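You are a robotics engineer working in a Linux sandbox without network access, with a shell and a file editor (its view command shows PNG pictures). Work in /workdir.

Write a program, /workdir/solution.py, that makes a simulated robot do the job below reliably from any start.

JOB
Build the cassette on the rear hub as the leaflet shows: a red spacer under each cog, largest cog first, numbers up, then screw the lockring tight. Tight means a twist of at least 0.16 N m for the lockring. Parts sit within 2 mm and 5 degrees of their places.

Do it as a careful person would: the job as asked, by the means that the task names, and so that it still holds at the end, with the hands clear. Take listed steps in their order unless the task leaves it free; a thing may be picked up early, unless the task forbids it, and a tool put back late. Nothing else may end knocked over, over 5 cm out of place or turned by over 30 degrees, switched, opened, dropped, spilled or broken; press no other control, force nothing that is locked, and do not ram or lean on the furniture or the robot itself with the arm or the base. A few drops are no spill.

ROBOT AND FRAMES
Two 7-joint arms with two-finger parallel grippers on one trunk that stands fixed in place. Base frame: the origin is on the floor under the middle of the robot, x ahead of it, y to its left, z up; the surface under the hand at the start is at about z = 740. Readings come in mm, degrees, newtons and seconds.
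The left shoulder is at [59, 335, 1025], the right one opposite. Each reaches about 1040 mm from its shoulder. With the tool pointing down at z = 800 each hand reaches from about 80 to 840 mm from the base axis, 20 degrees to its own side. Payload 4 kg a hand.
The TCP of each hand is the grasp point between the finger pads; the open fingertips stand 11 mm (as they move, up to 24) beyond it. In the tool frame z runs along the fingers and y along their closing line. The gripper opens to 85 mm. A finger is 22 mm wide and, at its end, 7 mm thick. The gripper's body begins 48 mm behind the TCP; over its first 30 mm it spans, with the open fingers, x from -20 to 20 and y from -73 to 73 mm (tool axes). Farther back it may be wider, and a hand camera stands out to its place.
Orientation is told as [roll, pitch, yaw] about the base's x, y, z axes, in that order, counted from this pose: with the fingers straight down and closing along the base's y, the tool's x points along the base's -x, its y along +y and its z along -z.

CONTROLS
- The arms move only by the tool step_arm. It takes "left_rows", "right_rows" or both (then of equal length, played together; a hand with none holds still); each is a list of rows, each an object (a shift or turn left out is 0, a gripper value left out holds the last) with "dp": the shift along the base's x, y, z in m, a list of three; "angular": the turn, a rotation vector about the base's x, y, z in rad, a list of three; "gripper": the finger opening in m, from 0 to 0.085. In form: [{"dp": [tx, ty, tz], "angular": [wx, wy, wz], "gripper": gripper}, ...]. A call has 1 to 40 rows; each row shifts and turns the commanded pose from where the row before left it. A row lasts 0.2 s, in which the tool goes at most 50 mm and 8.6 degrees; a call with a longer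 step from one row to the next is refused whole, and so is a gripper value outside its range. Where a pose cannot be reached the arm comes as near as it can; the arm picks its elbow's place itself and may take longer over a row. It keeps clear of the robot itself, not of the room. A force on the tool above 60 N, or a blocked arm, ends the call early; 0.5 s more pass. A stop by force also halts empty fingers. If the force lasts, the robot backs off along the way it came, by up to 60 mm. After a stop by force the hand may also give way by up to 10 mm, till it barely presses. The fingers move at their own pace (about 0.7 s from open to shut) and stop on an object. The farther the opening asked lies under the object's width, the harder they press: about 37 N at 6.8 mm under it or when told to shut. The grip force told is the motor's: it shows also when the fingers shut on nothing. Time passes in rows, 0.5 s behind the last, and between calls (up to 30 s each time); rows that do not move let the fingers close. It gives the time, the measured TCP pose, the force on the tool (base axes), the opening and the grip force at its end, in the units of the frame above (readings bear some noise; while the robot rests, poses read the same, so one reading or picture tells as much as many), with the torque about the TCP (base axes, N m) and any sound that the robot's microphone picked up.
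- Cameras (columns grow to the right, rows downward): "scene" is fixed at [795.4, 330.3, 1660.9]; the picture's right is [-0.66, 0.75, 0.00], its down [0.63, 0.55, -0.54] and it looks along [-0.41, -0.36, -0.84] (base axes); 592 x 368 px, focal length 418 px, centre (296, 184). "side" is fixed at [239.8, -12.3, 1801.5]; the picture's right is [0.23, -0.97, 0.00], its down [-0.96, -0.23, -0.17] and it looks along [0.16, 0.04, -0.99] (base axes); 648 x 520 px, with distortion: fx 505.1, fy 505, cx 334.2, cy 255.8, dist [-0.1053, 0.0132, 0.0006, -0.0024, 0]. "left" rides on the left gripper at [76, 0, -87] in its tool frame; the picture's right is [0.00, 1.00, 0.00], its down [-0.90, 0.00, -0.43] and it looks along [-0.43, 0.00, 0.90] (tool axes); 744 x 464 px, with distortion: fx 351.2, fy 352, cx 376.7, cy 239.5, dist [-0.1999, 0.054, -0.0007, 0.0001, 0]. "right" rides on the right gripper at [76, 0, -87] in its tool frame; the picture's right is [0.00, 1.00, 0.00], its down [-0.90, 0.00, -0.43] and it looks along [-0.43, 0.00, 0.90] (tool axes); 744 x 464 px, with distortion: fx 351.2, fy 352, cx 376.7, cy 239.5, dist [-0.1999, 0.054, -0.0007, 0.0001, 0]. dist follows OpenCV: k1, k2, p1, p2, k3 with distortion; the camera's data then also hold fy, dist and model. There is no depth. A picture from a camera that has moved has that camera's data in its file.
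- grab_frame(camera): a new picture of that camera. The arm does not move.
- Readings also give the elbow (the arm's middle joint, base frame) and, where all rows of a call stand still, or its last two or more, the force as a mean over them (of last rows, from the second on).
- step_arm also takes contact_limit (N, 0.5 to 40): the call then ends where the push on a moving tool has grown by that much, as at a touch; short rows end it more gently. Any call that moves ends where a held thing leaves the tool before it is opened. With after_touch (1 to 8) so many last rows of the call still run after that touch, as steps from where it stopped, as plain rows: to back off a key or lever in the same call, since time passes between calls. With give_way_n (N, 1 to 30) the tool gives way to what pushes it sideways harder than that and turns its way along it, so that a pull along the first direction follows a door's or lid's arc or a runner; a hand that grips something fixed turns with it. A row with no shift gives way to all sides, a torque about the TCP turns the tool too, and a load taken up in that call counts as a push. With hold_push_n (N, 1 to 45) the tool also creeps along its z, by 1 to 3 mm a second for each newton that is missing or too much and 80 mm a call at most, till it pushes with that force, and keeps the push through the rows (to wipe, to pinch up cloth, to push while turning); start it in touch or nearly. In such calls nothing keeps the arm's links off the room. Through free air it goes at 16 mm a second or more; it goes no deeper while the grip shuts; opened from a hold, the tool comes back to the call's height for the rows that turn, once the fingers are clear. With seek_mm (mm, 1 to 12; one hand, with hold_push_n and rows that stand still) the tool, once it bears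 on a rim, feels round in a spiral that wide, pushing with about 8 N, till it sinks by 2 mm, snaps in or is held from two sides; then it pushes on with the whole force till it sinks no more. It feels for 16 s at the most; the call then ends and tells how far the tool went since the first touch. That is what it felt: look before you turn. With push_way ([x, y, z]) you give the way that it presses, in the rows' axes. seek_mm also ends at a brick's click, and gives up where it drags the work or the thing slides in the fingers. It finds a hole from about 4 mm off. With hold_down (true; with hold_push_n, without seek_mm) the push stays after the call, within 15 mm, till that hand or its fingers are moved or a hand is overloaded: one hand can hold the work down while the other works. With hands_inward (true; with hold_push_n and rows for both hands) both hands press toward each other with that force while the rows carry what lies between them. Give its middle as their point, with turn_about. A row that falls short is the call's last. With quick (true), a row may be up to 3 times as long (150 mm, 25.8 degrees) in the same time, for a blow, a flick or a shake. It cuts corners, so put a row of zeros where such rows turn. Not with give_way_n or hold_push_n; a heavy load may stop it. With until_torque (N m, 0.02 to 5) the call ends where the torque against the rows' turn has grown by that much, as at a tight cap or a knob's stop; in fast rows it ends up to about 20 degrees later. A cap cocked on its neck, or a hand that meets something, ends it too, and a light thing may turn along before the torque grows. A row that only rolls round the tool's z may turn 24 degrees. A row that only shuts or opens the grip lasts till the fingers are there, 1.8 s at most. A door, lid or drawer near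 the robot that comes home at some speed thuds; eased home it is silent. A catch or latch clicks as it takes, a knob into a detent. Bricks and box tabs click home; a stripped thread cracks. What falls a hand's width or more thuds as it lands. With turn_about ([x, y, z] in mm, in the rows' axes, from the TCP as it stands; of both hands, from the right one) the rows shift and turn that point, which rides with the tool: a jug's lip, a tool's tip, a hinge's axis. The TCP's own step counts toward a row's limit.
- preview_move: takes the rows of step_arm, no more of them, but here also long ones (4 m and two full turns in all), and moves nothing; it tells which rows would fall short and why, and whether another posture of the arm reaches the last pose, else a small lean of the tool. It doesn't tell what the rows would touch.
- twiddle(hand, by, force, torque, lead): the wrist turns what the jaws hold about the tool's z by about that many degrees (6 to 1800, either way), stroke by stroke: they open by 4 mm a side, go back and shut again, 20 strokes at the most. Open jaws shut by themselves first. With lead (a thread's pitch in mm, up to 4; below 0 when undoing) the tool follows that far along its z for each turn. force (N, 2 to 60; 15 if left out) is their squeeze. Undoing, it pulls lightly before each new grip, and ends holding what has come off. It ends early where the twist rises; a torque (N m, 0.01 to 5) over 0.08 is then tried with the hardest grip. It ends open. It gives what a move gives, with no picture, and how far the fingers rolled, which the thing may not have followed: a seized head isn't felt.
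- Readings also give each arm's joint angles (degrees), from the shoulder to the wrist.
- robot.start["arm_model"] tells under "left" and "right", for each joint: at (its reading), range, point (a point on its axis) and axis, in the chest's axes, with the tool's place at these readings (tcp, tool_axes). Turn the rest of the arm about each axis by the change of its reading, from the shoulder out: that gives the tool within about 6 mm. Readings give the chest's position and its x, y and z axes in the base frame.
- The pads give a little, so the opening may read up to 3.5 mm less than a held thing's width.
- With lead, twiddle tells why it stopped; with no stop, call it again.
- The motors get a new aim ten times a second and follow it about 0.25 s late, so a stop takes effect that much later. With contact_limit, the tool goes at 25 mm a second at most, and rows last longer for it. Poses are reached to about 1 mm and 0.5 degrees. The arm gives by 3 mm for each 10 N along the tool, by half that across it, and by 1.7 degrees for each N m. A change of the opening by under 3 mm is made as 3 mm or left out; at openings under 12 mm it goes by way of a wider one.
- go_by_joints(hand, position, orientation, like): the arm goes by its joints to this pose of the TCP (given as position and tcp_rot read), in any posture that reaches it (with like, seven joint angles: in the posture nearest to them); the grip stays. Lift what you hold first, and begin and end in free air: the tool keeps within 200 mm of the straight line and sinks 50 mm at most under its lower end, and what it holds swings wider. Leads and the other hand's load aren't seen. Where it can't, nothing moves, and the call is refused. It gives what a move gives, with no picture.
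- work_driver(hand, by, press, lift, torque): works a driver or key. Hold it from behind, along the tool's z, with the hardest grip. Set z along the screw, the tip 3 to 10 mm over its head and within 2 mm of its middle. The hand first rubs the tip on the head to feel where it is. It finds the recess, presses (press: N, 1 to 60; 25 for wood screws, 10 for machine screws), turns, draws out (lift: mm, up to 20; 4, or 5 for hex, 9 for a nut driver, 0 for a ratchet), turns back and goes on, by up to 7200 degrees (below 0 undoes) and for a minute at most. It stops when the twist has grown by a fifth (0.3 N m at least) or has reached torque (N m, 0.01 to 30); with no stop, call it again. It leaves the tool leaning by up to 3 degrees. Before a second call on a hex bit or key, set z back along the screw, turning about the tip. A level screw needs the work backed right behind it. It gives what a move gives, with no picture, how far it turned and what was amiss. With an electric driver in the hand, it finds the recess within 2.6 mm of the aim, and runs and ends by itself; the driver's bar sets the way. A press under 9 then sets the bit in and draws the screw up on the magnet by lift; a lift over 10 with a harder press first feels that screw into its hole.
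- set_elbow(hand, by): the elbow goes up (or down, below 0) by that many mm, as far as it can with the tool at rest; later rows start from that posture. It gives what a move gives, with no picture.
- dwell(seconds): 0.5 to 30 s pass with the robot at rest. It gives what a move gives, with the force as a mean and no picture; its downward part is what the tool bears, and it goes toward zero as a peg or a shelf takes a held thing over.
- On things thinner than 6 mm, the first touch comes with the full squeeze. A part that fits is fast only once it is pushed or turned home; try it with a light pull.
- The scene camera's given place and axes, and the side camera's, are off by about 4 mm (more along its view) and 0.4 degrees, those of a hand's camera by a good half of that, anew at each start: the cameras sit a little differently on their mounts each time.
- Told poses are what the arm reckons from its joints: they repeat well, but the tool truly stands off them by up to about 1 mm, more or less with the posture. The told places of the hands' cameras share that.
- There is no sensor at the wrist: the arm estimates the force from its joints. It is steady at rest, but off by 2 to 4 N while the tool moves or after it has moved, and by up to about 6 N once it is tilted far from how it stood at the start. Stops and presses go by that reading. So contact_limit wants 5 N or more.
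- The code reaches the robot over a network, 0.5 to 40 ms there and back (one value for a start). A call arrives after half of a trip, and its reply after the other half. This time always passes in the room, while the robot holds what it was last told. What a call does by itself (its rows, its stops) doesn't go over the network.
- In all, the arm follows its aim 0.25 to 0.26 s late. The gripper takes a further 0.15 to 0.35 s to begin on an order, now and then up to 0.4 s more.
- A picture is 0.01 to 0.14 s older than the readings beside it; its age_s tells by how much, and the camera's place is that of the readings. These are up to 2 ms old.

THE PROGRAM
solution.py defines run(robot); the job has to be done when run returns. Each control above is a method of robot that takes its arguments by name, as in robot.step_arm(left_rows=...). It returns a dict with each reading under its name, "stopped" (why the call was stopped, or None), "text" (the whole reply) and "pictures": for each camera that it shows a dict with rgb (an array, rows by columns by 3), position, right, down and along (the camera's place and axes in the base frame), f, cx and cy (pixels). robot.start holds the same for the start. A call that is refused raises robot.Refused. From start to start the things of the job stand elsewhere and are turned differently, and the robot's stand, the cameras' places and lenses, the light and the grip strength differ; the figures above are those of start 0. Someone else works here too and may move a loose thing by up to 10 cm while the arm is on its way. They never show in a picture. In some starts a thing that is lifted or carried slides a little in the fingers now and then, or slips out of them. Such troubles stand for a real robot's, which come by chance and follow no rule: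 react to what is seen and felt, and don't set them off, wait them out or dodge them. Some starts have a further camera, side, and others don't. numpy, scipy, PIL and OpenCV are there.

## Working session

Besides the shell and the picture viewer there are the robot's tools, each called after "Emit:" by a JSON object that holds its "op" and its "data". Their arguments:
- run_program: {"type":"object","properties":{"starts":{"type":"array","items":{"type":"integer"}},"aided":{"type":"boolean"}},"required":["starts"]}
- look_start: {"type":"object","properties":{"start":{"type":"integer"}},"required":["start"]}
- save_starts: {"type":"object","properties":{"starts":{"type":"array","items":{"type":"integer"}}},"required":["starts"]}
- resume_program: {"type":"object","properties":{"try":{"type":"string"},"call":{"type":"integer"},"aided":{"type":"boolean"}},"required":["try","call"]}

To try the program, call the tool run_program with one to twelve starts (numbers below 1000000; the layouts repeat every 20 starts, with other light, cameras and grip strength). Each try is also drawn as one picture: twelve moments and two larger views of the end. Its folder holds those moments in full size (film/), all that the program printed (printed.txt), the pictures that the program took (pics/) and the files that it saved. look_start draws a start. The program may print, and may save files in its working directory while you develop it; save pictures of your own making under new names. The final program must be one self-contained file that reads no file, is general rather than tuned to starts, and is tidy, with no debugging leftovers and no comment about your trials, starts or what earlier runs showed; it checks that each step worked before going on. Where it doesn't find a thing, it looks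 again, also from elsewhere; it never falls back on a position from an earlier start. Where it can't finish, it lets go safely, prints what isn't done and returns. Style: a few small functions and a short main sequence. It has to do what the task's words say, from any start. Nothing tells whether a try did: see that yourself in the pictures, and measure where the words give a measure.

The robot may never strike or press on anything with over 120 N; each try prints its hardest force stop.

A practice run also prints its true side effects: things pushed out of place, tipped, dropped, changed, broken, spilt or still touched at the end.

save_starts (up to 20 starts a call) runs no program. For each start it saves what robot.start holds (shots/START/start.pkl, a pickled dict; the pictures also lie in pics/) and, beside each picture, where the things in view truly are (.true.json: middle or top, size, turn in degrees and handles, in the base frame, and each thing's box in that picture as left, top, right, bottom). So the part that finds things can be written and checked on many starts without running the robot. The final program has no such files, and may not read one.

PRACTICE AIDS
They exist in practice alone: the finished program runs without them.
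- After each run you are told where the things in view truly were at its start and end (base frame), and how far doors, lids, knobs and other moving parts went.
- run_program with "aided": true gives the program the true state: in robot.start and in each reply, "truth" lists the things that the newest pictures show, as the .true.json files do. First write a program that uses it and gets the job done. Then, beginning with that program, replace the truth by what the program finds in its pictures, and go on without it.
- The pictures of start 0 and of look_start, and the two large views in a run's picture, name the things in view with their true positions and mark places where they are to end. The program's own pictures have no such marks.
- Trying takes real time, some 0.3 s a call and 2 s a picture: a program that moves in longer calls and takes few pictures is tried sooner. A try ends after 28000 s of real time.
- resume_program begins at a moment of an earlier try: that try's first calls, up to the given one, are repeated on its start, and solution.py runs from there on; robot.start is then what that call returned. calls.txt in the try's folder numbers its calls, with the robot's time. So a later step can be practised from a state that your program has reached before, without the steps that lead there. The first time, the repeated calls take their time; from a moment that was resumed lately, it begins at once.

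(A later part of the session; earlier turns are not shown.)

Emit:
{"op": "run_program", "data": {"starts": [3252,3273,3294,3315,3336,3357,3378,3399,4000,4021,4042,4063]}}

```text
start 3252: the program ran to its end; ended at 956 s after 615 calls; force stops 0; side effects: none; picture: runs/075_start3252/film.png
truly, at the start (base frame, mm): cassette spacer middle [274.0, 157.0, 755.0], turned -90.0 degrees; twenty-one-tooth cog middle [470.0, 136.0, 761.0], turned -90.0 degrees; cassette spacer middle [274.0, 88.0, 755.0], turned -90.0 degrees; nineteen-tooth cog middle [535.0, 40.0, 761.0], turned -90.0 degrees; cassette spacer middle [274.0, 19.0, 755.0], turned -90.0 degrees; seventeen-tooth cog middle [535.0, -138.0, 761.0], turned -90.0 degrees; cassette spacer middle [274.0, -50.0, 755.0], turned -90.0 degrees; sixteen-tooth cog middle [468.0, -240.0, 761.0], turned -90.0 degrees; cassette spacer middle [274.0, -119.0, 755.0], turned -90.0 degrees; fifteen-tooth cog middle [358.0, 148.0, 761.0], turned -85.0 degrees; cassette spacer middle [274.0, -188.0, 755.0], turned -90.0 degrees; fourteen-tooth cog middle [362.0, 53.0, 761.0], turned -90.0 degrees; cassette spacer middle [274.0, -257.0, 755.0], turned -90.0 degrees; thirteen-tooth cog middle [362.0, -153.0, 761.0], turned -90.0 degrees; cassette spacer middle [342.0, -50.0, 755.0], turned -90.0 degrees; twelve-tooth cog middle [358.0, -248.0, 761.0], turned -90.0 degrees
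truly, at the end (base frame, mm): cassette spacer middle [425.0, -50.0, 862.0], turned -88.0 degrees; twenty-one-tooth cog middle [425.0, -50.0, 856.0], turned -91.0 degrees; cassette spacer middle [425.0, -50.0, 871.0], turned -91.0 degrees; nineteen-tooth cog middle [425.0, -49.0, 860.0], turned -89.0 degrees; cassette spacer middle [425.0, -50.0, 880.0], turned -90.0 degrees; seventeen-tooth cog middle [425.0, -50.0, 864.0], turned -90.0 degrees; cassette spacer middle [425.0, -50.0, 884.0], turned -92.0 degrees; sixteen-tooth cog middle [425.0, -50.0, 869.0], turned -91.0 degrees; cassette spacer middle [425.0, -50.0, 875.0], turned -86.0 degrees; fifteen-tooth cog middle [425.0, -50.0, 873.0], turned -90.0 degrees; cassette spacer middle [425.0, -50.0, 867.0], turned -90.0 degrees; fourteen-tooth cog middle [425.0, -49.0, 878.0], turned -91.0 degrees; cassette spacer middle [425.0, -50.0, 858.0], turned -91.0 degrees; thirteen-tooth cog middle [425.0, -49.0, 882.0], turned -90.0 degrees; cassette spacer middle [425.0, -50.0, 853.0], turned -90.0 degrees; twelve-tooth cog middle [425.0, -49.0, 887.0], turned -91.0 degrees
The cassette is built and the lockring is tight.

start 3273: the program ran to its end; ended at 218 s after 86 calls; force stops 0; side effects: none; picture: runs/075_start3273/film.png
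truly, at the start (base frame, mm): cassette spacer middle [474.0, 107.0, 755.0], turned -90.0 degrees; twenty-one-tooth cog middle [670.0, 86.0, 761.0], turned -90.0 degrees; cassette spacer middle [474.0, 38.0, 755.0], turned -90.0 degrees; nineteen-tooth cog middle [735.0, -10.0, 761.0], turned -90.0 degrees; cassette spacer middle [474.0, -31.0, 755.0], turned -90.0 degrees; seventeen-tooth cog middle [735.0, -188.0, 761.0], turned -90.0 degrees; cassette spacer middle [474.0, -100.0, 755.0], turned -90.0 degrees; sixteen-tooth cog middle [668.0, -290.0, 761.0], turned -90.0 degrees; cassette spacer middle [474.0, -169.0, 755.0], turned -90.0 degrees; fifteen-tooth cog middle [558.0, 98.0, 761.0], turned -90.0 degrees; cassette spacer middle [474.0, -238.0, 755.0], turned -90.0 degrees; fourteen-tooth cog middle [562.0, 3.0, 761.0], turned -90.0 degrees; cassette spacer middle [474.0, -307.0, 755.0], turned -90.0 degrees; thirteen-tooth cog middle [562.0, -203.0, 761.0], turned -90.0 degrees; cassette spacer middle [542.0, -100.0, 755.0], turned -90.0 degrees; twelve-tooth cog middle [558.0, -298.0, 761.0], turned -90.0 degrees
truly, at the end (base frame, mm): cassette spacer middle [474.0, 107.0, 755.0], turned -90.0 degrees; twenty-one-tooth cog middle [670.0, 86.0, 761.0], turned -90.0 degrees; cassette spacer middle [474.0, 38.0, 755.0], turned -90.0 degrees; nineteen-tooth cog middle [735.0, -10.0, 761.0], turned -90.0 degrees; cassette spacer middle [474.0, -31.0, 755.0], turned -90.0 degrees; seventeen-tooth cog middle [735.0, -188.0, 761.0], turned -90.0 degrees; cassette spacer middle [474.0, -100.0, 755.0], turned -90.0 degrees; sixteen-tooth cog middle [668.0, -290.0, 761.0], turned -90.0 degrees; cassette spacer middle [474.0, -169.0, 755.0], turned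 -90.0 degrees; fifteen-tooth cog middle [558.0, 98.0, 761.0], turned -90.0 degrees; cassette spacer middle [474.0, -238.0, 755.0], turned -90.0 degrees; fourteen-tooth cog middle [562.0, 3.0, 761.0], turned -90.0 degrees; cassette spacer middle [474.0, -307.0, 755.0], turned -90.0 degrees; thirteen-tooth cog middle [562.0, -203.0, 761.0], turned -90.0 degrees; cassette spacer middle [542.0, -100.0, 755.0], turned -90.0 degrees; twelve-tooth cog middle [558.0, -298.0, 761.0], turned -90.0 degrees
Not done, as not found: 16T cog: spacer 1, 21T cog, spacer 2, 19T cog, spacer 3, 17T cog, spacer 4, 16T cog, spacer 5, 15T cog, spacer 6, 14T cog, spacer 7, 13T cog, spacer 8, 12T cog, lockring, tightening.

start 3294: the program ran to its end; ended at 1097 s after 678 calls; force stops 0; side effects: none; picture: runs/075_start3294/film.png
truly, at the start (base frame, mm): cassette spacer middle [324.0, 207.0, 755.0], turned -90.0 degrees; twenty-one-tooth cog middle [520.0, 186.0, 761.0], turned -90.0 degrees; cassette spacer middle [324.0, 138.0, 755.0], turned -90.0 degrees; nineteen-tooth cog middle [585.0, 90.0, 761.0], turned -90.0 degrees; cassette spacer middle [324.0, 69.0, 755.0], turned -90.0 degrees; seventeen-tooth cog middle [585.0, -88.0, 761.0], turned -90.0 degrees; cassette spacer middle [324.0, 0.0, 755.0], turned -90.0 degrees; sixteen-tooth cog middle [518.0, -190.0, 761.0], turned -90.0 degrees; cassette spacer middle [324.0, -69.0, 755.0], turned -90.0 degrees; fifteen-tooth cog middle [408.0, 198.0, 761.0], turned -90.0 degrees; cassette spacer middle [324.0, -138.0, 755.0], turned -90.0 degrees; fourteen-tooth cog middle [412.0, 103.0, 761.0], turned -90.0 degrees; cassette spacer middle [324.0, -207.0, 755.0], turned -90.0 degrees; thirteen-tooth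 cog middle [412.0, -103.0, 761.0], turned -90.0 degrees; cassette spacer middle [392.0, 0.0, 755.0], turned -90.0 degrees; twelve-tooth cog middle [408.0, -198.0, 761.0], turned -90.0 degrees
truly, at the end (base frame, mm): cassette spacer middle [475.0, 0.0, 862.0], turned -92.0 degrees; twenty-one-tooth cog middle [475.0, 0.0, 856.0], turned -90.0 degrees; cassette spacer middle [475.0, 0.0, 871.0], turned -89.0 degrees; nineteen-tooth cog middle [475.0, 0.0, 860.0], turned -91.0 degrees; cassette spacer middle [475.0, 0.0, 880.0], turned -90.0 degrees; seventeen-tooth cog middle [475.0, 0.0, 864.0], turned -90.0 degrees; cassette spacer middle [475.0, 0.0, 884.0], turned -90.0 degrees; sixteen-tooth cog middle [475.0, 0.0, 869.0], turned -90.0 degrees; cassette spacer middle [475.0, 0.0, 875.0], turned -88.0 degrees; fifteen-tooth cog middle [475.0, 0.0, 873.0], turned -91.0 degrees; cassette spacer middle [475.0, 0.0, 867.0], turned -90.0 degrees; fourteen-tooth cog middle [475.0, 0.0, 878.0], turned -89.0 degrees; cassette spacer middle [475.0, 0.0, 858.0], turned -89.0 degrees; thirteen-tooth cog middle [475.0, 0.0, 882.0], turned -90.0 degrees; cassette spacer middle [475.0, 0.0, 853.0], turned -90.0 degrees; twelve-tooth cog middle [475.0, 1.0, 887.0], turned -90.0 degrees
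The cassette is built and the lockring is tight.

start 3315: the program ran to its end; ended at 962 s after 615 calls; force stops 0; side effects: none; picture: runs/075_start3315/film.png
truly, at the start (base frame, mm): cassette spacer middle [424.0, 257.0, 755.0], turned -90.0 degrees; twenty-one-tooth cog middle [620.0, 236.0, 761.0], turned -90.0 degrees; cassette spacer middle [424.0, 188.0, 755.0], turned -90.0 degrees; nineteen-tooth cog middle [685.0, 140.0, 761.0], turned -90.0 degrees; cassette spacer middle [424.0, 119.0, 755.0], turned -90.0 degrees; seventeen-tooth cog middle [685.0, -38.0, 761.0], turned -90.0 degrees; cassette spacer middle [424.0, 50.0, 755.0], turned -90.0 degrees; sixteen-tooth cog middle [617.0, -139.0, 761.0], turned -89.0 degrees; cassette spacer middle [424.0, -19.0, 755.0], turned -90.0 degrees; fifteen-tooth cog middle [508.0, 248.0, 761.0], turned -90.0 degrees; cassette spacer middle [424.0, -88.0, 755.0], turned -90.0 degrees; fourteen-tooth cog middle [512.0, 153.0, 761.0], turned -90.0 degrees; cassette spacer middle [424.0, -157.0, 755.0], turned -90.0 degrees; thirteen-tooth cog middle [512.0, -53.0, 761.0], turned -90.0 degrees; cassette spacer middle [492.0, 50.0, 755.0], turned -90.0 degrees; twelve-tooth cog middle [508.0, -148.0, 761.0], turned -90.0 degrees
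truly, at the end (base frame, mm): cassette spacer middle [575.0, 50.0, 862.0], turned -91.0 degrees; twenty-one-tooth cog middle [575.0, 51.0, 856.0], turned -90.0 degrees; cassette spacer middle [575.0, 50.0, 871.0], turned -90.0 degrees; nineteen-tooth cog middle [575.0, 50.0, 860.0], turned -90.0 degrees; cassette spacer middle [575.0, 50.0, 880.0], turned -91.0 degrees; seventeen-tooth cog middle [575.0, 50.0, 864.0], turned -90.0 degrees; cassette spacer middle [575.0, 50.0, 884.0], turned -90.0 degrees; sixteen-tooth cog middle [575.0, 50.0, 869.0], turned -90.0 degrees; cassette spacer middle [575.0, 50.0, 875.0], turned -88.0 degrees; fifteen-tooth cog middle [575.0, 51.0, 873.0], turned -90.0 degrees; cassette spacer middle [575.0, 50.0, 867.0], turned -88.0 degrees; fourteen-tooth cog middle [575.0, 50.0, 878.0], turned -90.0 degrees; cassette spacer middle [575.0, 50.0, 858.0], turned -88.0 degrees; thirteen-tooth cog middle [575.0, 50.0, 882.0], turned -90.0 degrees; cassette spacer middle [575.0, 50.0, 853.0], turned -89.0 degrees; twelve-tooth cog middle [575.0, 51.0, 887.0], turned -90.0 degrees
The cassette is built and the lockring is tight.

start 3336: the program ran to its end; ended at 1085 s after 691 calls; force stops 0; side effects: none; picture: runs/075_start3336/film.png
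truly, at the start (base frame, mm): cassette spacer middle [424.0, 207.0, 755.0], turned -90.0 degrees; twenty-one-tooth cog middle [620.0, 186.0, 761.0], turned -90.0 degrees; cassette spacer middle [424.0, 138.0, 755.0], turned -90.0 degrees; nineteen-tooth cog middle [685.0, 90.0, 761.0], turned -90.0 degrees; cassette spacer middle [424.0, 69.0, 755.0], turned -90.0 degrees; seventeen-tooth cog middle [685.0, -88.0, 761.0], turned -90.0 degrees; cassette spacer middle [424.0, 0.0, 755.0], turned -90.0 degrees; sixteen-tooth cog middle [618.0, -190.0, 761.0], turned -90.0 degrees; cassette spacer middle [424.0, -69.0, 755.0], turned -90.0 degrees; fifteen-tooth cog middle [508.0, 198.0, 761.0], turned -90.0 degrees; cassette spacer middle [424.0, -138.0, 755.0], turned -90.0 degrees; fourteen-tooth cog middle [512.0, 103.0, 761.0], turned -90.0 degrees; cassette spacer middle [424.0, -207.0, 755.0], turned -90.0 degrees; thirteen-tooth cog middle [512.0, -103.0, 761.0], turned -90.0 degrees; cassette spacer middle [492.0, 0.0, 755.0], turned -90.0 degrees; twelve-tooth cog middle [508.0, -198.0, 761.0], turned -90.0 degrees
truly, at the end (base frame, mm): cassette spacer middle [575.0, 0.0, 862.0], turned -91.0 degrees; twenty-one-tooth cog middle [575.0, 0.0, 856.0], turned -92.0 degrees; cassette spacer middle [575.0, 0.0, 871.0], turned -90.0 degrees; nineteen-tooth cog middle [575.0, 0.0, 860.0], turned -91.0 degrees; cassette spacer middle [575.0, 0.0, 880.0], turned -90.0 degrees; seventeen-tooth cog middle [575.0, 0.0, 864.0], turned -90.0 degrees; cassette spacer middle [575.0, 0.0, 884.0], turned -90.0 degrees; sixteen-tooth cog middle [575.0, 0.0, 869.0], turned -90.0 degrees; cassette spacer middle [575.0, 0.0, 875.0], turned -90.0 degrees; fifteen-tooth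 cog middle [575.0, 0.0, 873.0], turned -91.0 degrees; cassette spacer middle [575.0, 0.0, 867.0], turned -88.0 degrees; fourteen-tooth cog middle [575.0, 1.0, 878.0], turned -90.0 degrees; cassette spacer middle [575.0, 0.0, 858.0], turned -89.0 degrees; thirteen-tooth cog middle [575.0, 0.0, 882.0], turned -91.0 degrees; cassette spacer middle [575.0, 0.0, 853.0], turned -90.0 degrees; twelve-tooth cog middle [575.0, 0.0, 887.0], turned -90.0 degrees
The cassette is built and the lockring is tight.

start 3357: the program ran to its end; ended at 981 s after 617 calls; force stops 0; side effects: none; picture: runs/075_start3357/film.png
truly, at the start (base frame, mm): cassette spacer middle [374.0, 157.0, 755.0], turned -90.0 degrees; twenty-one-tooth cog middle [570.0, 136.0, 761.0], turned -90.0 degrees; cassette spacer middle [374.0, 88.0, 755.0], turned -90.0 degrees; nineteen-tooth cog middle [635.0, 40.0, 761.0], turned -90.0 degrees; cassette spacer middle [374.0, 19.0, 755.0], turned -90.0 degrees; seventeen-tooth cog middle [635.0, -138.0, 761.0], turned -90.0 degrees; cassette spacer middle [374.0, -50.0, 755.0], turned -90.0 degrees; sixteen-tooth cog middle [568.0, -240.0, 761.0], turned -90.0 degrees; cassette spacer middle [374.0, -119.0, 755.0], turned -90.0 degrees; fifteen-tooth cog middle [458.0, 148.0, 761.0], turned -90.0 degrees; cassette spacer middle [374.0, -188.0, 755.0], turned -90.0 degrees; fourteen-tooth cog middle [462.0, 53.0, 761.0], turned -90.0 degrees; cassette spacer middle [374.0, -257.0, 755.0], turned -90.0 degrees; thirteen-tooth cog middle [462.0, -153.0, 761.0], turned -90.0 degrees; cassette spacer middle [442.0, -50.0, 755.0], turned -90.0 degrees; twelve-tooth cog middle [458.0, -248.0, 761.0], turned -90.0 degrees
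truly, at the end (base frame, mm): cassette spacer middle [525.0, -50.0, 862.0], turned -91.0 degrees; twenty-one-tooth cog middle [525.0, -49.0, 856.0], turned -90.0 degrees; cassette spacer middle [525.0, -50.0, 871.0], turned -90.0 degrees; nineteen-tooth cog middle [525.0, -50.0, 860.0], turned -89.0 degrees; cassette spacer middle [525.0, -50.0, 880.0], turned -90.0 degrees; seventeen-tooth cog middle [525.0, -50.0, 864.0], turned -91.0 degrees; cassette spacer middle [525.0, -50.0, 884.0], turned -90.0 degrees; sixteen-tooth cog middle [525.0, -50.0, 869.0], turned -91.0 degrees; cassette spacer middle [525.0, -50.0, 875.0], turned -90.0 degrees; fifteen-tooth cog middle [525.0, -50.0, 873.0], turned -90.0 degrees; cassette spacer middle [525.0, -50.0, 867.0], turned -91.0 degrees; fourteen-tooth cog middle [525.0, -50.0, 878.0], turned -90.0 degrees; cassette spacer middle [525.0, -50.0, 858.0], turned -88.0 degrees; thirteen-tooth cog middle [525.0, -50.0, 882.0], turned -90.0 degrees; cassette spacer middle [525.0, -50.0, 853.0], turned -91.0 degrees; twelve-tooth cog middle [525.0, -49.0, 887.0], turned -90.0 degrees
The cassette is built and the lockring is tight.

start 3378: the program ran to its end; ended at 1196 s after 697 calls; force stops 0; side effects: none; picture: runs/075_start3378/film.png
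truly, at the start (base frame, mm): cassette spacer middle [424.0, 157.0, 755.0], turned -90.0 degrees; twenty-one-tooth cog middle [620.0, 136.0, 761.0], turned -90.0 degrees; cassette spacer middle [424.0, 88.0, 755.0], turned -90.0 degrees; nineteen-tooth cog middle [685.0, 40.0, 761.0], turned -90.0 degrees; cassette spacer middle [425.0, 19.0, 755.0], turned -92.0 degrees; seventeen-tooth cog middle [685.0, -138.0, 761.0], turned -90.0 degrees; cassette spacer middle [424.0, -50.0, 755.0], turned -90.0 degrees; sixteen-tooth cog middle [618.0, -240.0, 761.0], turned -90.0 degrees; cassette spacer middle [424.0, -119.0, 755.0], turned -90.0 degrees; fifteen-tooth cog middle [508.0, 148.0, 761.0], turned -90.0 degrees; cassette spacer middle [424.0, -188.0, 755.0], turned -90.0 degrees; fourteen-tooth cog middle [512.0, 53.0, 761.0], turned -90.0 degrees; cassette spacer middle [424.0, -257.0, 755.0], turned -90.0 degrees; thirteen-tooth cog middle [512.0, -153.0, 761.0], turned -90.0 degrees; cassette spacer middle [492.0, -50.0, 755.0], turned -90.0 degrees; twelve-tooth cog middle [508.0, -248.0, 761.0], turned -90.0 degrees
truly, at the end (base frame, mm): cassette spacer middle [575.0, -50.0, 858.0], turned -93.0 degrees; twenty-one-tooth cog middle [575.0, -50.0, 856.0], turned -91.0 degrees; cassette spacer middle [575.0, -50.0, 871.0], turned -89.0 degrees; nineteen-tooth cog middle [575.0, -50.0, 860.0], turned -90.0 degrees; cassette spacer middle [575.0, -50.0, 880.0], turned -94.0 degrees; seventeen-tooth cog middle [575.0, -50.0, 864.0], turned -90.0 degrees; cassette spacer middle [575.0, -50.0, 884.0], turned -89.0 degrees; sixteen-tooth cog middle [575.0, -50.0, 869.0], turned -88.0 degrees; cassette spacer middle [575.0, -50.0, 875.0], turned -89.0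 degrees; fifteen-tooth cog middle [575.0, -50.0, 873.0], turned -90.0 degrees; cassette spacer middle [575.0, -50.0, 867.0], turned -91.0 degrees; fourteen-tooth cog middle [575.0, -50.0, 878.0], turned -89.0 degrees; cassette spacer middle [575.0, -50.0, 862.0], turned -89.0 degrees; thirteen-tooth cog middle [575.0, -50.0, 882.0], turned -90.0 degrees; cassette spacer middle [575.0, -50.0, 853.0], turned -90.0 degrees; twelve-tooth cog middle [575.0, -50.0, 887.0], turned -90.0 degrees
The cassette is built and the lockring is tight.

start 3399: the program ran to its end; ended at 956 s after 612 calls; force stops 0; side effects: none; picture: runs/075_start3399/film.png
truly, at the start (base frame, mm): cassette spacer middle [374.0, 257.0, 755.0], turned -90.0 degrees; twenty-one-tooth cog middle [570.0, 236.0, 761.0], turned -90.0 degrees; cassette spacer middle [374.0, 188.0, 755.0], turned -90.0 degrees; nineteen-tooth cog middle [635.0, 140.0, 761.0], turned -90.0 degrees; cassette spacer middle [374.0, 119.0, 755.0], turned -90.0 degrees; seventeen-tooth cog middle [635.0, -38.0, 761.0], turned -90.0 degrees; cassette spacer middle [374.0, 50.0, 755.0], turned -90.0 degrees; sixteen-tooth cog middle [568.0, -140.0, 761.0], turned -90.0 degrees; cassette spacer middle [374.0, -19.0, 755.0], turned -90.0 degrees; fifteen-tooth cog middle [458.0, 248.0, 761.0], turned -90.0 degrees; cassette spacer middle [374.0, -88.0, 755.0], turned -90.0 degrees; fourteen-tooth cog middle [462.0, 153.0, 761.0], turned -90.0 degrees; cassette spacer middle [374.0, -157.0, 755.0], turned -90.0 degrees; thirteen-tooth cog middle [462.0, -53.0, 761.0], turned -90.0 degrees; cassette spacer middle [442.0, 50.0, 755.0], turned -90.0 degrees; twelve-tooth cog middle [458.0, -148.0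, 761.0], turned -90.0 degrees
truly, at the end (base frame, mm): cassette spacer middle [525.0, 50.0, 858.0], turned -88.0 degrees; twenty-one-tooth cog middle [525.0, 51.0, 856.0], turned -89.0 degrees; cassette spacer middle [525.0, 50.0, 867.0], turned -92.0 degrees; nineteen-tooth cog middle [525.0, 50.0, 860.0], turned -90.0 degrees; cassette spacer middle [525.0, 50.0, 875.0], turned -89.0 degrees; seventeen-tooth cog middle [525.0, 50.0, 864.0], turned -91.0 degrees; cassette spacer middle [525.0, 50.0, 884.0], turned -89.0 degrees; sixteen-tooth cog middle [525.0, 51.0, 869.0], turned -91.0 degrees; cassette spacer middle [525.0, 50.0, 880.0], turned -88.0 degrees; fifteen-tooth cog middle [525.0, 50.0, 873.0], turned -90.0 degrees; cassette spacer middle [525.0, 50.0, 871.0], turned -91.0 degrees; fourteen-tooth cog middle [525.0, 50.0, 878.0], turned -90.0 degrees; cassette spacer middle [525.0, 50.0, 862.0], turned -94.0 degrees; thirteen-tooth cog middle [525.0, 50.0, 882.0], turned -90.0 degrees; cassette spacer middle [525.0, 50.0, 853.0], turned -89.0 degrees; twelve-tooth cog middle [525.0, 50.0, 887.0], turned -91.0 degrees
The cassette is built and the lockring is tight.

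start 4000: the program ran to its end; ended at 970 s after 617 calls; force stops 0; side effects: none; picture: runs/075_start4000/film.png
truly, at the start (base frame, mm): cassette spacer middle [374.0, 207.0, 755.0], turned -90.0 degrees; twenty-one-tooth cog middle [570.0, 186.0, 761.0], turned -90.0 degrees; cassette spacer middle [374.0, 138.0, 755.0], turned -90.0 degrees; nineteen-tooth cog middle [635.0, 90.0, 761.0], turned -90.0 degrees; cassette spacer middle [374.0, 69.0, 755.0], turned -90.0 degrees; seventeen-tooth cog middle [635.0, -88.0, 761.0], turned -90.0 degrees; cassette spacer middle [374.0, 0.0, 755.0], turned -90.0 degrees; sixteen-tooth cog middle [568.0, -190.0, 761.0], turned -90.0 degrees; cassette spacer middle [374.0, -69.0, 755.0], turned -90.0 degrees; fifteen-tooth cog middle [458.0, 198.0, 761.0], turned -90.0 degrees; cassette spacer middle [374.0, -138.0, 755.0], turned -90.0 degrees; fourteen-tooth cog middle [462.0, 103.0, 761.0], turned -90.0 degrees; cassette spacer middle [374.0, -207.0, 755.0], turned -90.0 degrees; thirteen-tooth cog middle [462.0, -103.0, 761.0], turned -90.0 degrees; cassette spacer middle [442.0, 0.0, 755.0], turned -90.0 degrees; twelve-tooth cog middle [458.0, -198.0, 761.0], turned -90.0 degrees
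truly, at the end (base frame, mm): cassette spacer middle [525.0, 0.0, 862.0], turned -91.0 degrees; twenty-one-tooth cog middle [525.0, 0.0, 856.0], turned -90.0 degrees; cassette spacer middle [525.0, 0.0, 871.0], turned -91.0 degrees; nineteen-tooth cog middle [525.0, 0.0, 860.0], turned -91.0 degrees; cassette spacer middle [525.0, 0.0, 880.0], turned -89.0 degrees; seventeen-tooth cog middle [525.0, 0.0, 864.0], turned -90.0 degrees; cassette spacer middle [525.0, 0.0, 884.0], turned -89.0 degrees; sixteen-tooth cog middle [525.0, 0.0, 869.0], turned -90.0 degrees; cassette spacer middle [525.0, 0.0, 875.0], turned -91.0 degrees; fifteen-tooth cog middle [525.0, 0.0, 873.0], turned -90.0 degrees; cassette spacer middle [525.0, 0.0, 867.0], turned -91.0 degrees; fourteen-tooth cog middle [525.0, 0.0, 878.0], turned -90.0 degrees; cassette spacer middle [525.0, 0.0, 858.0], turned -88.0 degrees; thirteen-tooth cog middle [525.0, 0.0, 882.0], turned -89.0 degrees; cassette spacer middle [525.0, 0.0, 853.0], turned -90.0 degrees; twelve-tooth cog middle [525.0, 0.0, 887.0], turned -92.0 degrees
The cassette is built and the lockring is tight.

start 4021: the program ran to its end; ended at 983 s after 624 calls; force stops 0; side effects: none; picture: runs/075_start4021/film.png
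truly, at the start (base frame, mm): cassette spacer middle [424.0, 257.0, 755.0], turned -90.0 degrees; twenty-one-tooth cog middle [620.0, 236.0, 761.0], turned -90.0 degrees; cassette spacer middle [424.0, 188.0, 755.0], turned -90.0 degrees; nineteen-tooth cog middle [685.0, 140.0, 761.0], turned -90.0 degrees; cassette spacer middle [424.0, 119.0, 755.0], turned -90.0 degrees; seventeen-tooth cog middle [685.0, -38.0, 761.0], turned -90.0 degrees; cassette spacer middle [424.0, 50.0, 755.0], turned -90.0 degrees; sixteen-tooth cog middle [618.0, -140.0, 761.0], turned -90.0 degrees; cassette spacer middle [423.0, -19.0, 755.0], turned -90.0 degrees; fifteen-tooth cog middle [508.0, 249.0, 761.0], turned -88.0 degrees; cassette spacer middle [424.0, -88.0, 755.0], turned -90.0 degrees; fourteen-tooth cog middle [512.0, 153.0, 761.0], turned -90.0 degrees; cassette spacer middle [424.0, -157.0, 755.0], turned -90.0 degrees; thirteen-tooth cog middle [512.0, -53.0, 761.0], turned -90.0 degrees; cassette spacer middle [492.0, 50.0, 755.0], turned -90.0 degrees; twelve-tooth cog middle [508.0, -148.0, 761.0], turned -90.0 degrees
truly, at the end (base frame, mm): twenty-one-tooth cog middle [575.0, 50.0, 856.0], turned -89.0 degrees; cassette spacer middle [575.0, 50.0, 871.0], turned -91.0 degrees; nineteen-tooth cog middle [575.0, 50.0, 860.0], turned -90.0 degrees; cassette spacer middle [575.0, 50.0, 880.0], turned -90.0 degrees; seventeen-tooth cog middle [575.0, 50.0, 864.0], turned -89.0 degrees; cassette spacer middle [575.0, 50.0, 884.0], turned -90.0 degrees; sixteen-tooth cog middle [575.0, 50.0, 869.0], turned -90.0 degrees; cassette spacer middle [575.0, 50.0, 875.0], turned -93.0 degrees; fifteen-tooth cog middle [575.0, 50.0, 873.0], turned -90.0 degrees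; cassette spacer middle [575.0, 50.0, 867.0], turned -89.0 degrees; fourteen-tooth cog middle [575.0, 50.0, 878.0], turned -90.0 degrees; cassette spacer middle [575.0, 50.0, 858.0], turned -92.0 degrees; thirteen-tooth cog middle [575.0, 50.0, 882.0], turned -90.0 degrees; cassette spacer middle [575.0, 50.0, 853.0], turned -90.0 degrees; twelve-tooth cog middle [575.0, 50.0, 887.0], turned -90.0 degrees; lockring middle [575.0, 50.0, 889.0], turned -94.0 degrees
The cassette is built and the lockring is tight.

start 4042: the program ran to its end; ended at 981 s after 619 calls; force stops 0; side effects: none; picture: runs/075_start4042/film.png
truly, at the start (base frame, mm): cassette spacer middle [474.0, 257.0, 755.0], turned -90.0 degrees; twenty-one-tooth cog middle [670.0, 236.0, 761.0], turned -90.0 degrees; cassette spacer middle [474.0, 188.0, 755.0], turned -90.0 degrees; nineteen-tooth cog middle [735.0, 140.0, 761.0], turned -90.0 degrees; cassette spacer middle [474.0, 119.0, 755.0], turned -90.0 degrees; seventeen-tooth cog middle [735.0, -38.0, 761.0], turned -90.0 degrees; cassette spacer middle [474.0, 50.0, 755.0], turned -90.0 degrees; sixteen-tooth cog middle [668.0, -140.0, 761.0], turned -90.0 degrees; cassette spacer middle [474.0, -19.0, 755.0], turned -90.0 degrees; fifteen-tooth cog middle [558.0, 248.0, 761.0], turned -90.0 degrees; cassette spacer middle [474.0, -88.0, 755.0], turned -90.0 degrees; fourteen-tooth cog middle [562.0, 153.0, 761.0], turned -90.0 degrees; cassette spacer middle [474.0, -157.0, 755.0], turned -90.0 degrees; thirteen-tooth cog middle [562.0, -53.0, 761.0], turned -90.0 degrees; cassette spacer middle [542.0, 51.0, 755.0], turned -91.0 degrees; twelve-tooth cog middle [558.0, -148.0, 761.0], turned -90.0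 degrees
truly, at the end (base frame, mm): cassette spacer middle [625.0, 50.0, 862.0], turned -92.0 degrees; twenty-one-tooth cog middle [625.0, 50.0, 856.0], turned -90.0 degrees; cassette spacer middle [625.0, 50.0, 871.0], turned -92.0 degrees; nineteen-tooth cog middle [625.0, 50.0, 860.0], turned -90.0 degrees; cassette spacer middle [625.0, 50.0, 880.0], turned -90.0 degrees; seventeen-tooth cog middle [625.0, 50.0, 864.0], turned -90.0 degrees; cassette spacer middle [625.0, 50.0, 884.0], turned -90.0 degrees; sixteen-tooth cog middle [625.0, 50.0, 869.0], turned -91.0 degrees; cassette spacer middle [625.0, 50.0, 875.0], turned -91.0 degrees; fifteen-tooth cog middle [625.0, 50.0, 873.0], turned -90.0 degrees; cassette spacer middle [625.0, 50.0, 867.0], turned -91.0 degrees; fourteen-tooth cog middle [625.0, 50.0, 878.0], turned -91.0 degrees; cassette spacer middle [625.0, 50.0, 858.0], turned -91.0 degrees; thirteen-tooth cog middle [625.0, 50.0, 882.0], turned -91.0 degrees; cassette spacer middle [625.0, 50.0, 853.0], turned -91.0 degrees; twelve-tooth cog middle [625.0, 50.0, 887.0], turned -92.0 degrees
The cassette is built and the lockring is tight.

start 4063: the program ran to its end; ended at 1120 s after 684 calls; force stops 0; side effects: none; picture: runs/075_start4063/film.png
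truly, at the start (base frame, mm): cassette spacer middle [324.0, 157.0, 755.0], turned -90.0 degrees; twenty-one-tooth cog middle [520.0, 136.0, 761.0], turned -90.0 degrees; cassette spacer middle [324.0, 88.0, 755.0], turned -90.0 degrees; nineteen-tooth cog middle [585.0, 40.0, 761.0], turned -90.0 degrees; cassette spacer middle [324.0, 19.0, 755.0], turned -90.0 degrees; seventeen-tooth cog middle [585.0, -138.0, 761.0], turned -90.0 degrees; cassette spacer middle [324.0, -50.0, 755.0], turned -90.0 degrees; sixteen-tooth cog middle [518.0, -240.0, 761.0], turned -90.0 degrees; cassette spacer middle [324.0, -119.0, 755.0], turned -90.0 degrees; fifteen-tooth cog middle [408.0, 148.0, 761.0], turned -90.0 degrees; cassette spacer middle [324.0, -188.0, 755.0], turned -90.0 degrees; fourteen-tooth cog middle [412.0, 53.0, 761.0], turned -90.0 degrees; cassette spacer middle [324.0, -257.0, 755.0], turned -90.0 degrees; thirteen-tooth cog middle [412.0, -153.0, 761.0], turned -90.0 degrees; cassette spacer middle [392.0, -50.0, 755.0], turned -90.0 degrees; twelve-tooth cog middle [408.0, -248.0, 761.0], turned -89.0 degrees
truly, at the end (base frame, mm): cassette spacer middle [475.0, -50.0, 862.0], turned -90.0 degrees; twenty-one-tooth cog middle [475.0, -49.0, 856.0], turned -90.0 degrees; cassette spacer middle [475.0, -50.0, 871.0], turned -89.0 degrees; nineteen-tooth cog middle [475.0, -50.0, 860.0], turned -90.0 degrees; cassette spacer middle [475.0, -50.0, 880.0], turned -91.0 degrees; seventeen-tooth cog middle [475.0, -50.0, 864.0], turned -90.0 degrees; cassette spacer middle [475.0, -50.0, 884.0], turned -91.0 degrees; sixteen-tooth cog middle [475.0, -50.0, 869.0], turned -90.0 degrees; cassette spacer middle [475.0, -50.0, 875.0], turned -88.0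 degrees; fifteen-tooth cog middle [475.0, -50.0, 873.0], turned -90.0 degrees; cassette spacer middle [475.0, -50.0, 867.0], turned -89.0 degrees; fourteen-tooth cog middle [475.0, -50.0, 878.0], turned -90.0 degrees; cassette spacer middle [475.0, -50.0, 858.0], turned -94.0 degrees; thirteen-tooth cog middle [475.0, -50.0, 882.0], turned -91.0 degrees; cassette spacer middle [475.0, -50.0, 853.0], turned -89.0 degrees; twelve-tooth cog middle [475.0, -49.0, 887.0], turned -91.0 degrees
lockring: it slipped out of the fingers
The cassette is built and the lockring is tight.
```

```bash
cd /workdir; cp solution.py final_075.py; ls runs/075_start3273 runs/075_start3273/pics | head -100; cat crop.py; cat dev.py; cat mont.py
```

```text
runs/075_start3273:
calls.txt
film
film.png
pics
printed.txt
solution.py

runs/075_start3273/pics:
000_left.json
000_left.png
000_right.json
000_right.png
000_scene.json
000_scene.png
000_side.json
000_side.png
006_right.json
006_right.png
008_right.json
008_right.png
011_right.json
011_right.png
013_right.json
013_right.png
016_right.json
016_right.png
018_right.json
018_right.png
029_left.json
029_left.png
031_left.json
031_left.png
034_left.json
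034_left.png
036_left.json
036_left.png
039_left.json
039_left.png
041_left.json
041_left.png
050_left.json
050_left.png
056_right.json
056_right.png
063_left.json
063_left.png
067_right.json
067_right.png
071_left.json
071_left.png
075_right.json
075_right.png
080_left.json
080_left.png
087_right.json
087_right.png
094_left.json
094_left.png
099_right.json
099_right.png
103_left.json
103_left.png
107_right.json
107_right.png
# crop.py RUN n n n ... [-h half] : crops round the hub's top
exec(open('dv.py').read())
R=Run(sys.argv[1]); ims=[]
for n in map(int,sys.argv[2:]):
    p=R.pic(n); hub=R.hub[R.side(n)][:3,3]+[0,0,-6]; c=p.pixels(hub); h=45*p.focal[0]/np.linalg.norm(hub-p.pose[:3,3]); s=200/h
    im=cv2.warpAffine((255*(p.shot['rgb']/255)**.7).astype(np.uint8)[:,:,::-1].copy(),np.array([[s,0,200-c[0]*s],[0,s,200-c[1]*s]]),(400,400),flags=cv2.INTER_CUBIC)
    cv2.putText(im,'p%d'%n,(5,20),0,.7,(0,255,255),2); ims.append(im)
sheet(ims,'v/a.png',4)


# ======== dev
import time, pickle, builtins
SPENT = {}; JOINTS = open('joints.txt', 'w'); LOG = open('log.txt', 'w'); TRUTH = []; CLOCK = [0]; NPIC = [0]; T0 = time.time()
def describe(x):
    if isinstance(x, np.ndarray) and x.shape == (4, 4):
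        return '%s/%s' % (np.round(x[:3, 3], 1).tolist(), np.round(Rotation.from_matrix(x[:3, :3]).as_euler('xyz', degrees=True), 1).tolist())
    if isinstance(x, (np.ndarray, float, np.floating)):
        return np.round(np.array(x, float), 2).tolist()
    return x
def note(*a):
    extra = []
    if a[0] in ('examine',) and TRUTH:
        t = min(TRUTH, key=lambda t: np.linalg.norm(np.array(t['centre']) - a[2][:3, 3])); extra = ['TRUE', t['name'][:9], t['centre'], t['yaw'], t['tilt']]
    builtins.print('%5.0f p%d' % (CLOCK[0], NPIC[0]), *[describe(x) for x in a], *extra, file=LOG, flush=True)
def print(*a):
    note('##', *a)
    if not str(a[0]).startswith('on the hub'): builtins.print('%5.0f' % CLOCK[0], *[str(x)[:150] for x in a], flush=True)
class Spy:
    def __init__(s, r): s.r = r; s.start = r.start; s.Refused = r.Refused
    def __getattr__(s, n):
        def f(**k):
            t0 = time.time(); o = getattr(s.r, n)(**k); SPENT[n] = SPENT.get(n, 0) + time.time() - t0
            if n == 'grab_frame': NPIC[0] += 1
            if 'clock' in o: CLOCK[0] = o['clock']
            if 'left_joint angles' in o and n != 'grab_frame':
                builtins.print('%5.0f %s' % (CLOCK[0], n[:5]), *['%s %s J %s E %s' % (h[0], np.round(o[h + '_position']).astype(int).tolist(), np.round(o[h + '_joint angles']).astype(int).tolist(), np.round(o[h + '_elbow']).astype(int).tolist()) for h in ('left', 'right')], (o['stopped'] or '')[:90], file=JOINTS, flush=True)
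            if o.get('truth'):
                t = o['truth']; TRUTH[:] = t.get('things', t) if isinstance(t, dict) else t
            if n == 'preview_move' and 'fall short' in o['text']: note('preview', o['text'][:200].replace('\n', ' '))
            return o
        return f
_run = run
def run(robot):
    _run(Spy(robot)); builtins.print('sim %.0f s, real %.0f s, %d pictures' % (CLOCK[0], time.time() - T0, NPIC[0]), {k: round(v) for k, v in SPENT.items()})
import sys,cv2,numpy as np
# usage: mont.py out cols scale files...   (file may be name@x0,y0,x1,y1)
out,cols,sc=sys.argv[1],int(sys.argv[2]),float(sys.argv[3]); g=1.0
fs=sys.argv[4:]
if fs[0].startswith('g='): g=float(fs[0][2:]); fs=fs[1:]
ims=[]
for f in fs:
    box=None
    if '@' in f: f,b=f.split('@'); box=list(map(int,b.split(',')))
    im=cv2.imread(f)
    if box: im=im[box[1]:box[3],box[0]:box[2]]
    im=(255*(im/255.)**g).astype(np.uint8)
    im=cv2.resize(im,None,fx=sc,fy=sc,interpolation=cv2.INTER_CUBIC if sc>1 else cv2.INTER_AREA)
    cv2.putText(im,f.split('/')[-1][:-4],(3,14),0,.5,(0,255,255),1); ims.append(im)
h=max(i.shape[0] for i in ims); w=max(i.shape[1] for i in ims)
rows=-(-len(ims)//cols); M=np.zeros((rows*h,cols*w,3),np.uint8)
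for k,i in enumerate(ims): M[k//cols*h:k//cols*h+i.shape[0],k%cols*w:k%cols*w+i.shape[1]]=i
cv2.imwrite(out,M)
```

View /workdir/runs/075_start3273/film.png

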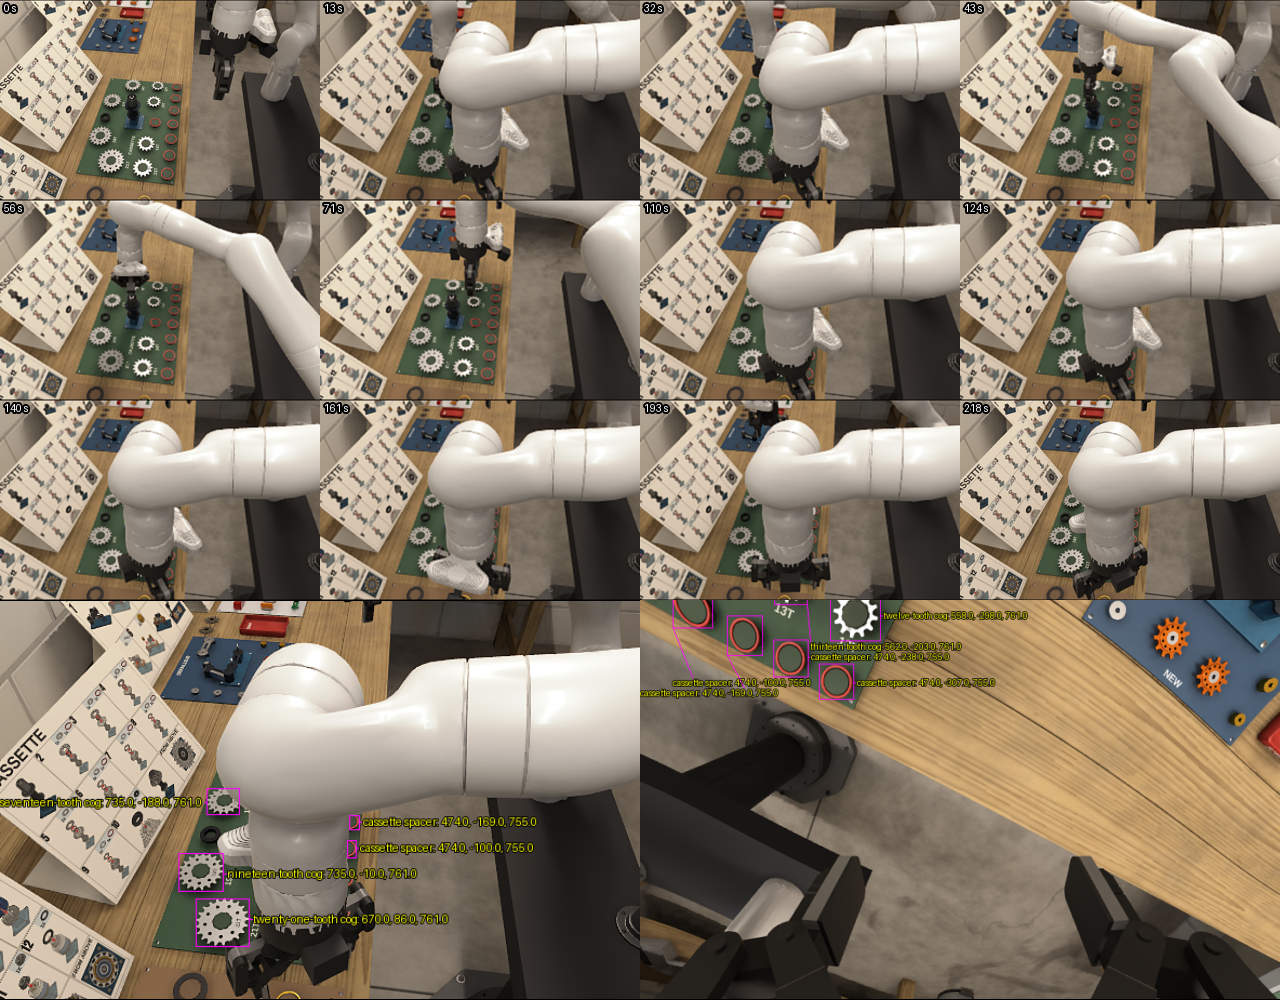

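```bash
cd /workdir; P=runs/075_start3273/pics; python mont.py v/a.png 3 0.6 $P/050_left.png $P/056_right.png $P/063_left.png $P/067_right.png $P/071_left.png $P/075_right.png $P/080_left.png $P/087_right.png $P/094_left.png $P/099_right.png $P/103_left.png $P/107_right.png; cat dv.py
```

```text
import sys,glob,pickle,time,json,re
exec(''.join(open(f).read() for f in sorted(glob.glob('src/[a-z]_*.py'))))
np.set_printoptions(precision=2,suppress=True,linewidth=170)
def note(*a): pass
def desc(T): return '%s/%s'%(np.round(T[:3,3],2),np.round(Rotation.from_matrix(T[:3,:3]).as_euler('xyz',degrees=True),1))
class Run:
    def __init__(s,name):
        s.d=glob.glob('runs/'+name)[0]; s.files=[f for f in sorted(glob.glob(s.d+'/pics/*.png'),key=lambda f:int(f.split('/')[-1].split('_')[0])) if not f.split('/')[-1].startswith('000_')]
        s.log=open(s.d+'/log.txt').read().split('\n'); s.mount={}; s.hub={}
        for l in s.log:
            if ' calibration ' in l:
                v=np.array(json.loads(l[l.index('['):l.index(']')+1])); side=s.side(int(l.split()[1][1:])); s.mount[side]=shift(*v[3:6])@turn('xyz',v[6:]); s.hub[side]=shift(*v[:3])
    def side(s,n): return s.files[n-1].split('_')[-1][:-4]
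    def shot(s,n):
        f=s.files[n-1]; j=json.load(open(f[:-4]+'.json')); j={k:np.array(v) if isinstance(v,list) else v for k,v in j.items()}; j['rgb']=cv2.imread(f)[:,:,::-1].copy(); return j
    def pic(s,n):
        p=Picture(s.shot(n),s.mount.get(s.side(n),np.eye(4))); p.shot=s.shot(n); return p
def draw(pic,part,pose,size=300,zoom=.65):
    _,_,pts,_,_=edge_steps(pic,part,pose[None],1)
    uv=pic.pixels(pts[0]); c=(uv.max(0)+uv.min(0))/2; h=(uv.max(0)-uv.min(0)).max()*zoom; s=size/2/h
    M=np.array([[s,0,size/2-c[0]*s],[0,s,size/2-c[1]*s]])
    im=cv2.warpAffine((255*(pic.shot['rgb']/255)**.7).astype(np.uint8)[:,:,::-1].copy(),M,(size,size),flags=cv2.INTER_CUBIC)
    for q in (uv-c)*s+size/2: cv2.circle(im,tuple(np.round(q*8).astype(int)),8,(255,0,255),-1,cv2.LINE_AA,3)
    return im
def sheet(ims,f,cols=5):
    ims=list(ims)
    while len(ims)%cols: ims.append(ims[0]*0)
    cv2.imwrite(f,np.vstack([np.hstack(ims[i:i+cols]) for i in range(0,len(ims),cols)]))
def offsets_at(p,part,pose,reach=1.2):
    steps,off,*_=edge_steps(p,part,pose[None],reach); sh=np.maximum(steps[0],1e-4)**3
    return sh@off/sh.sum(-1),steps[0].max(-1)
XY={21:(570,186),19:(635,90),17:(635,-88),16:(568,-190),15:(458,198),14:(462,103),13:(462,-103),12:(458,-198)}
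```

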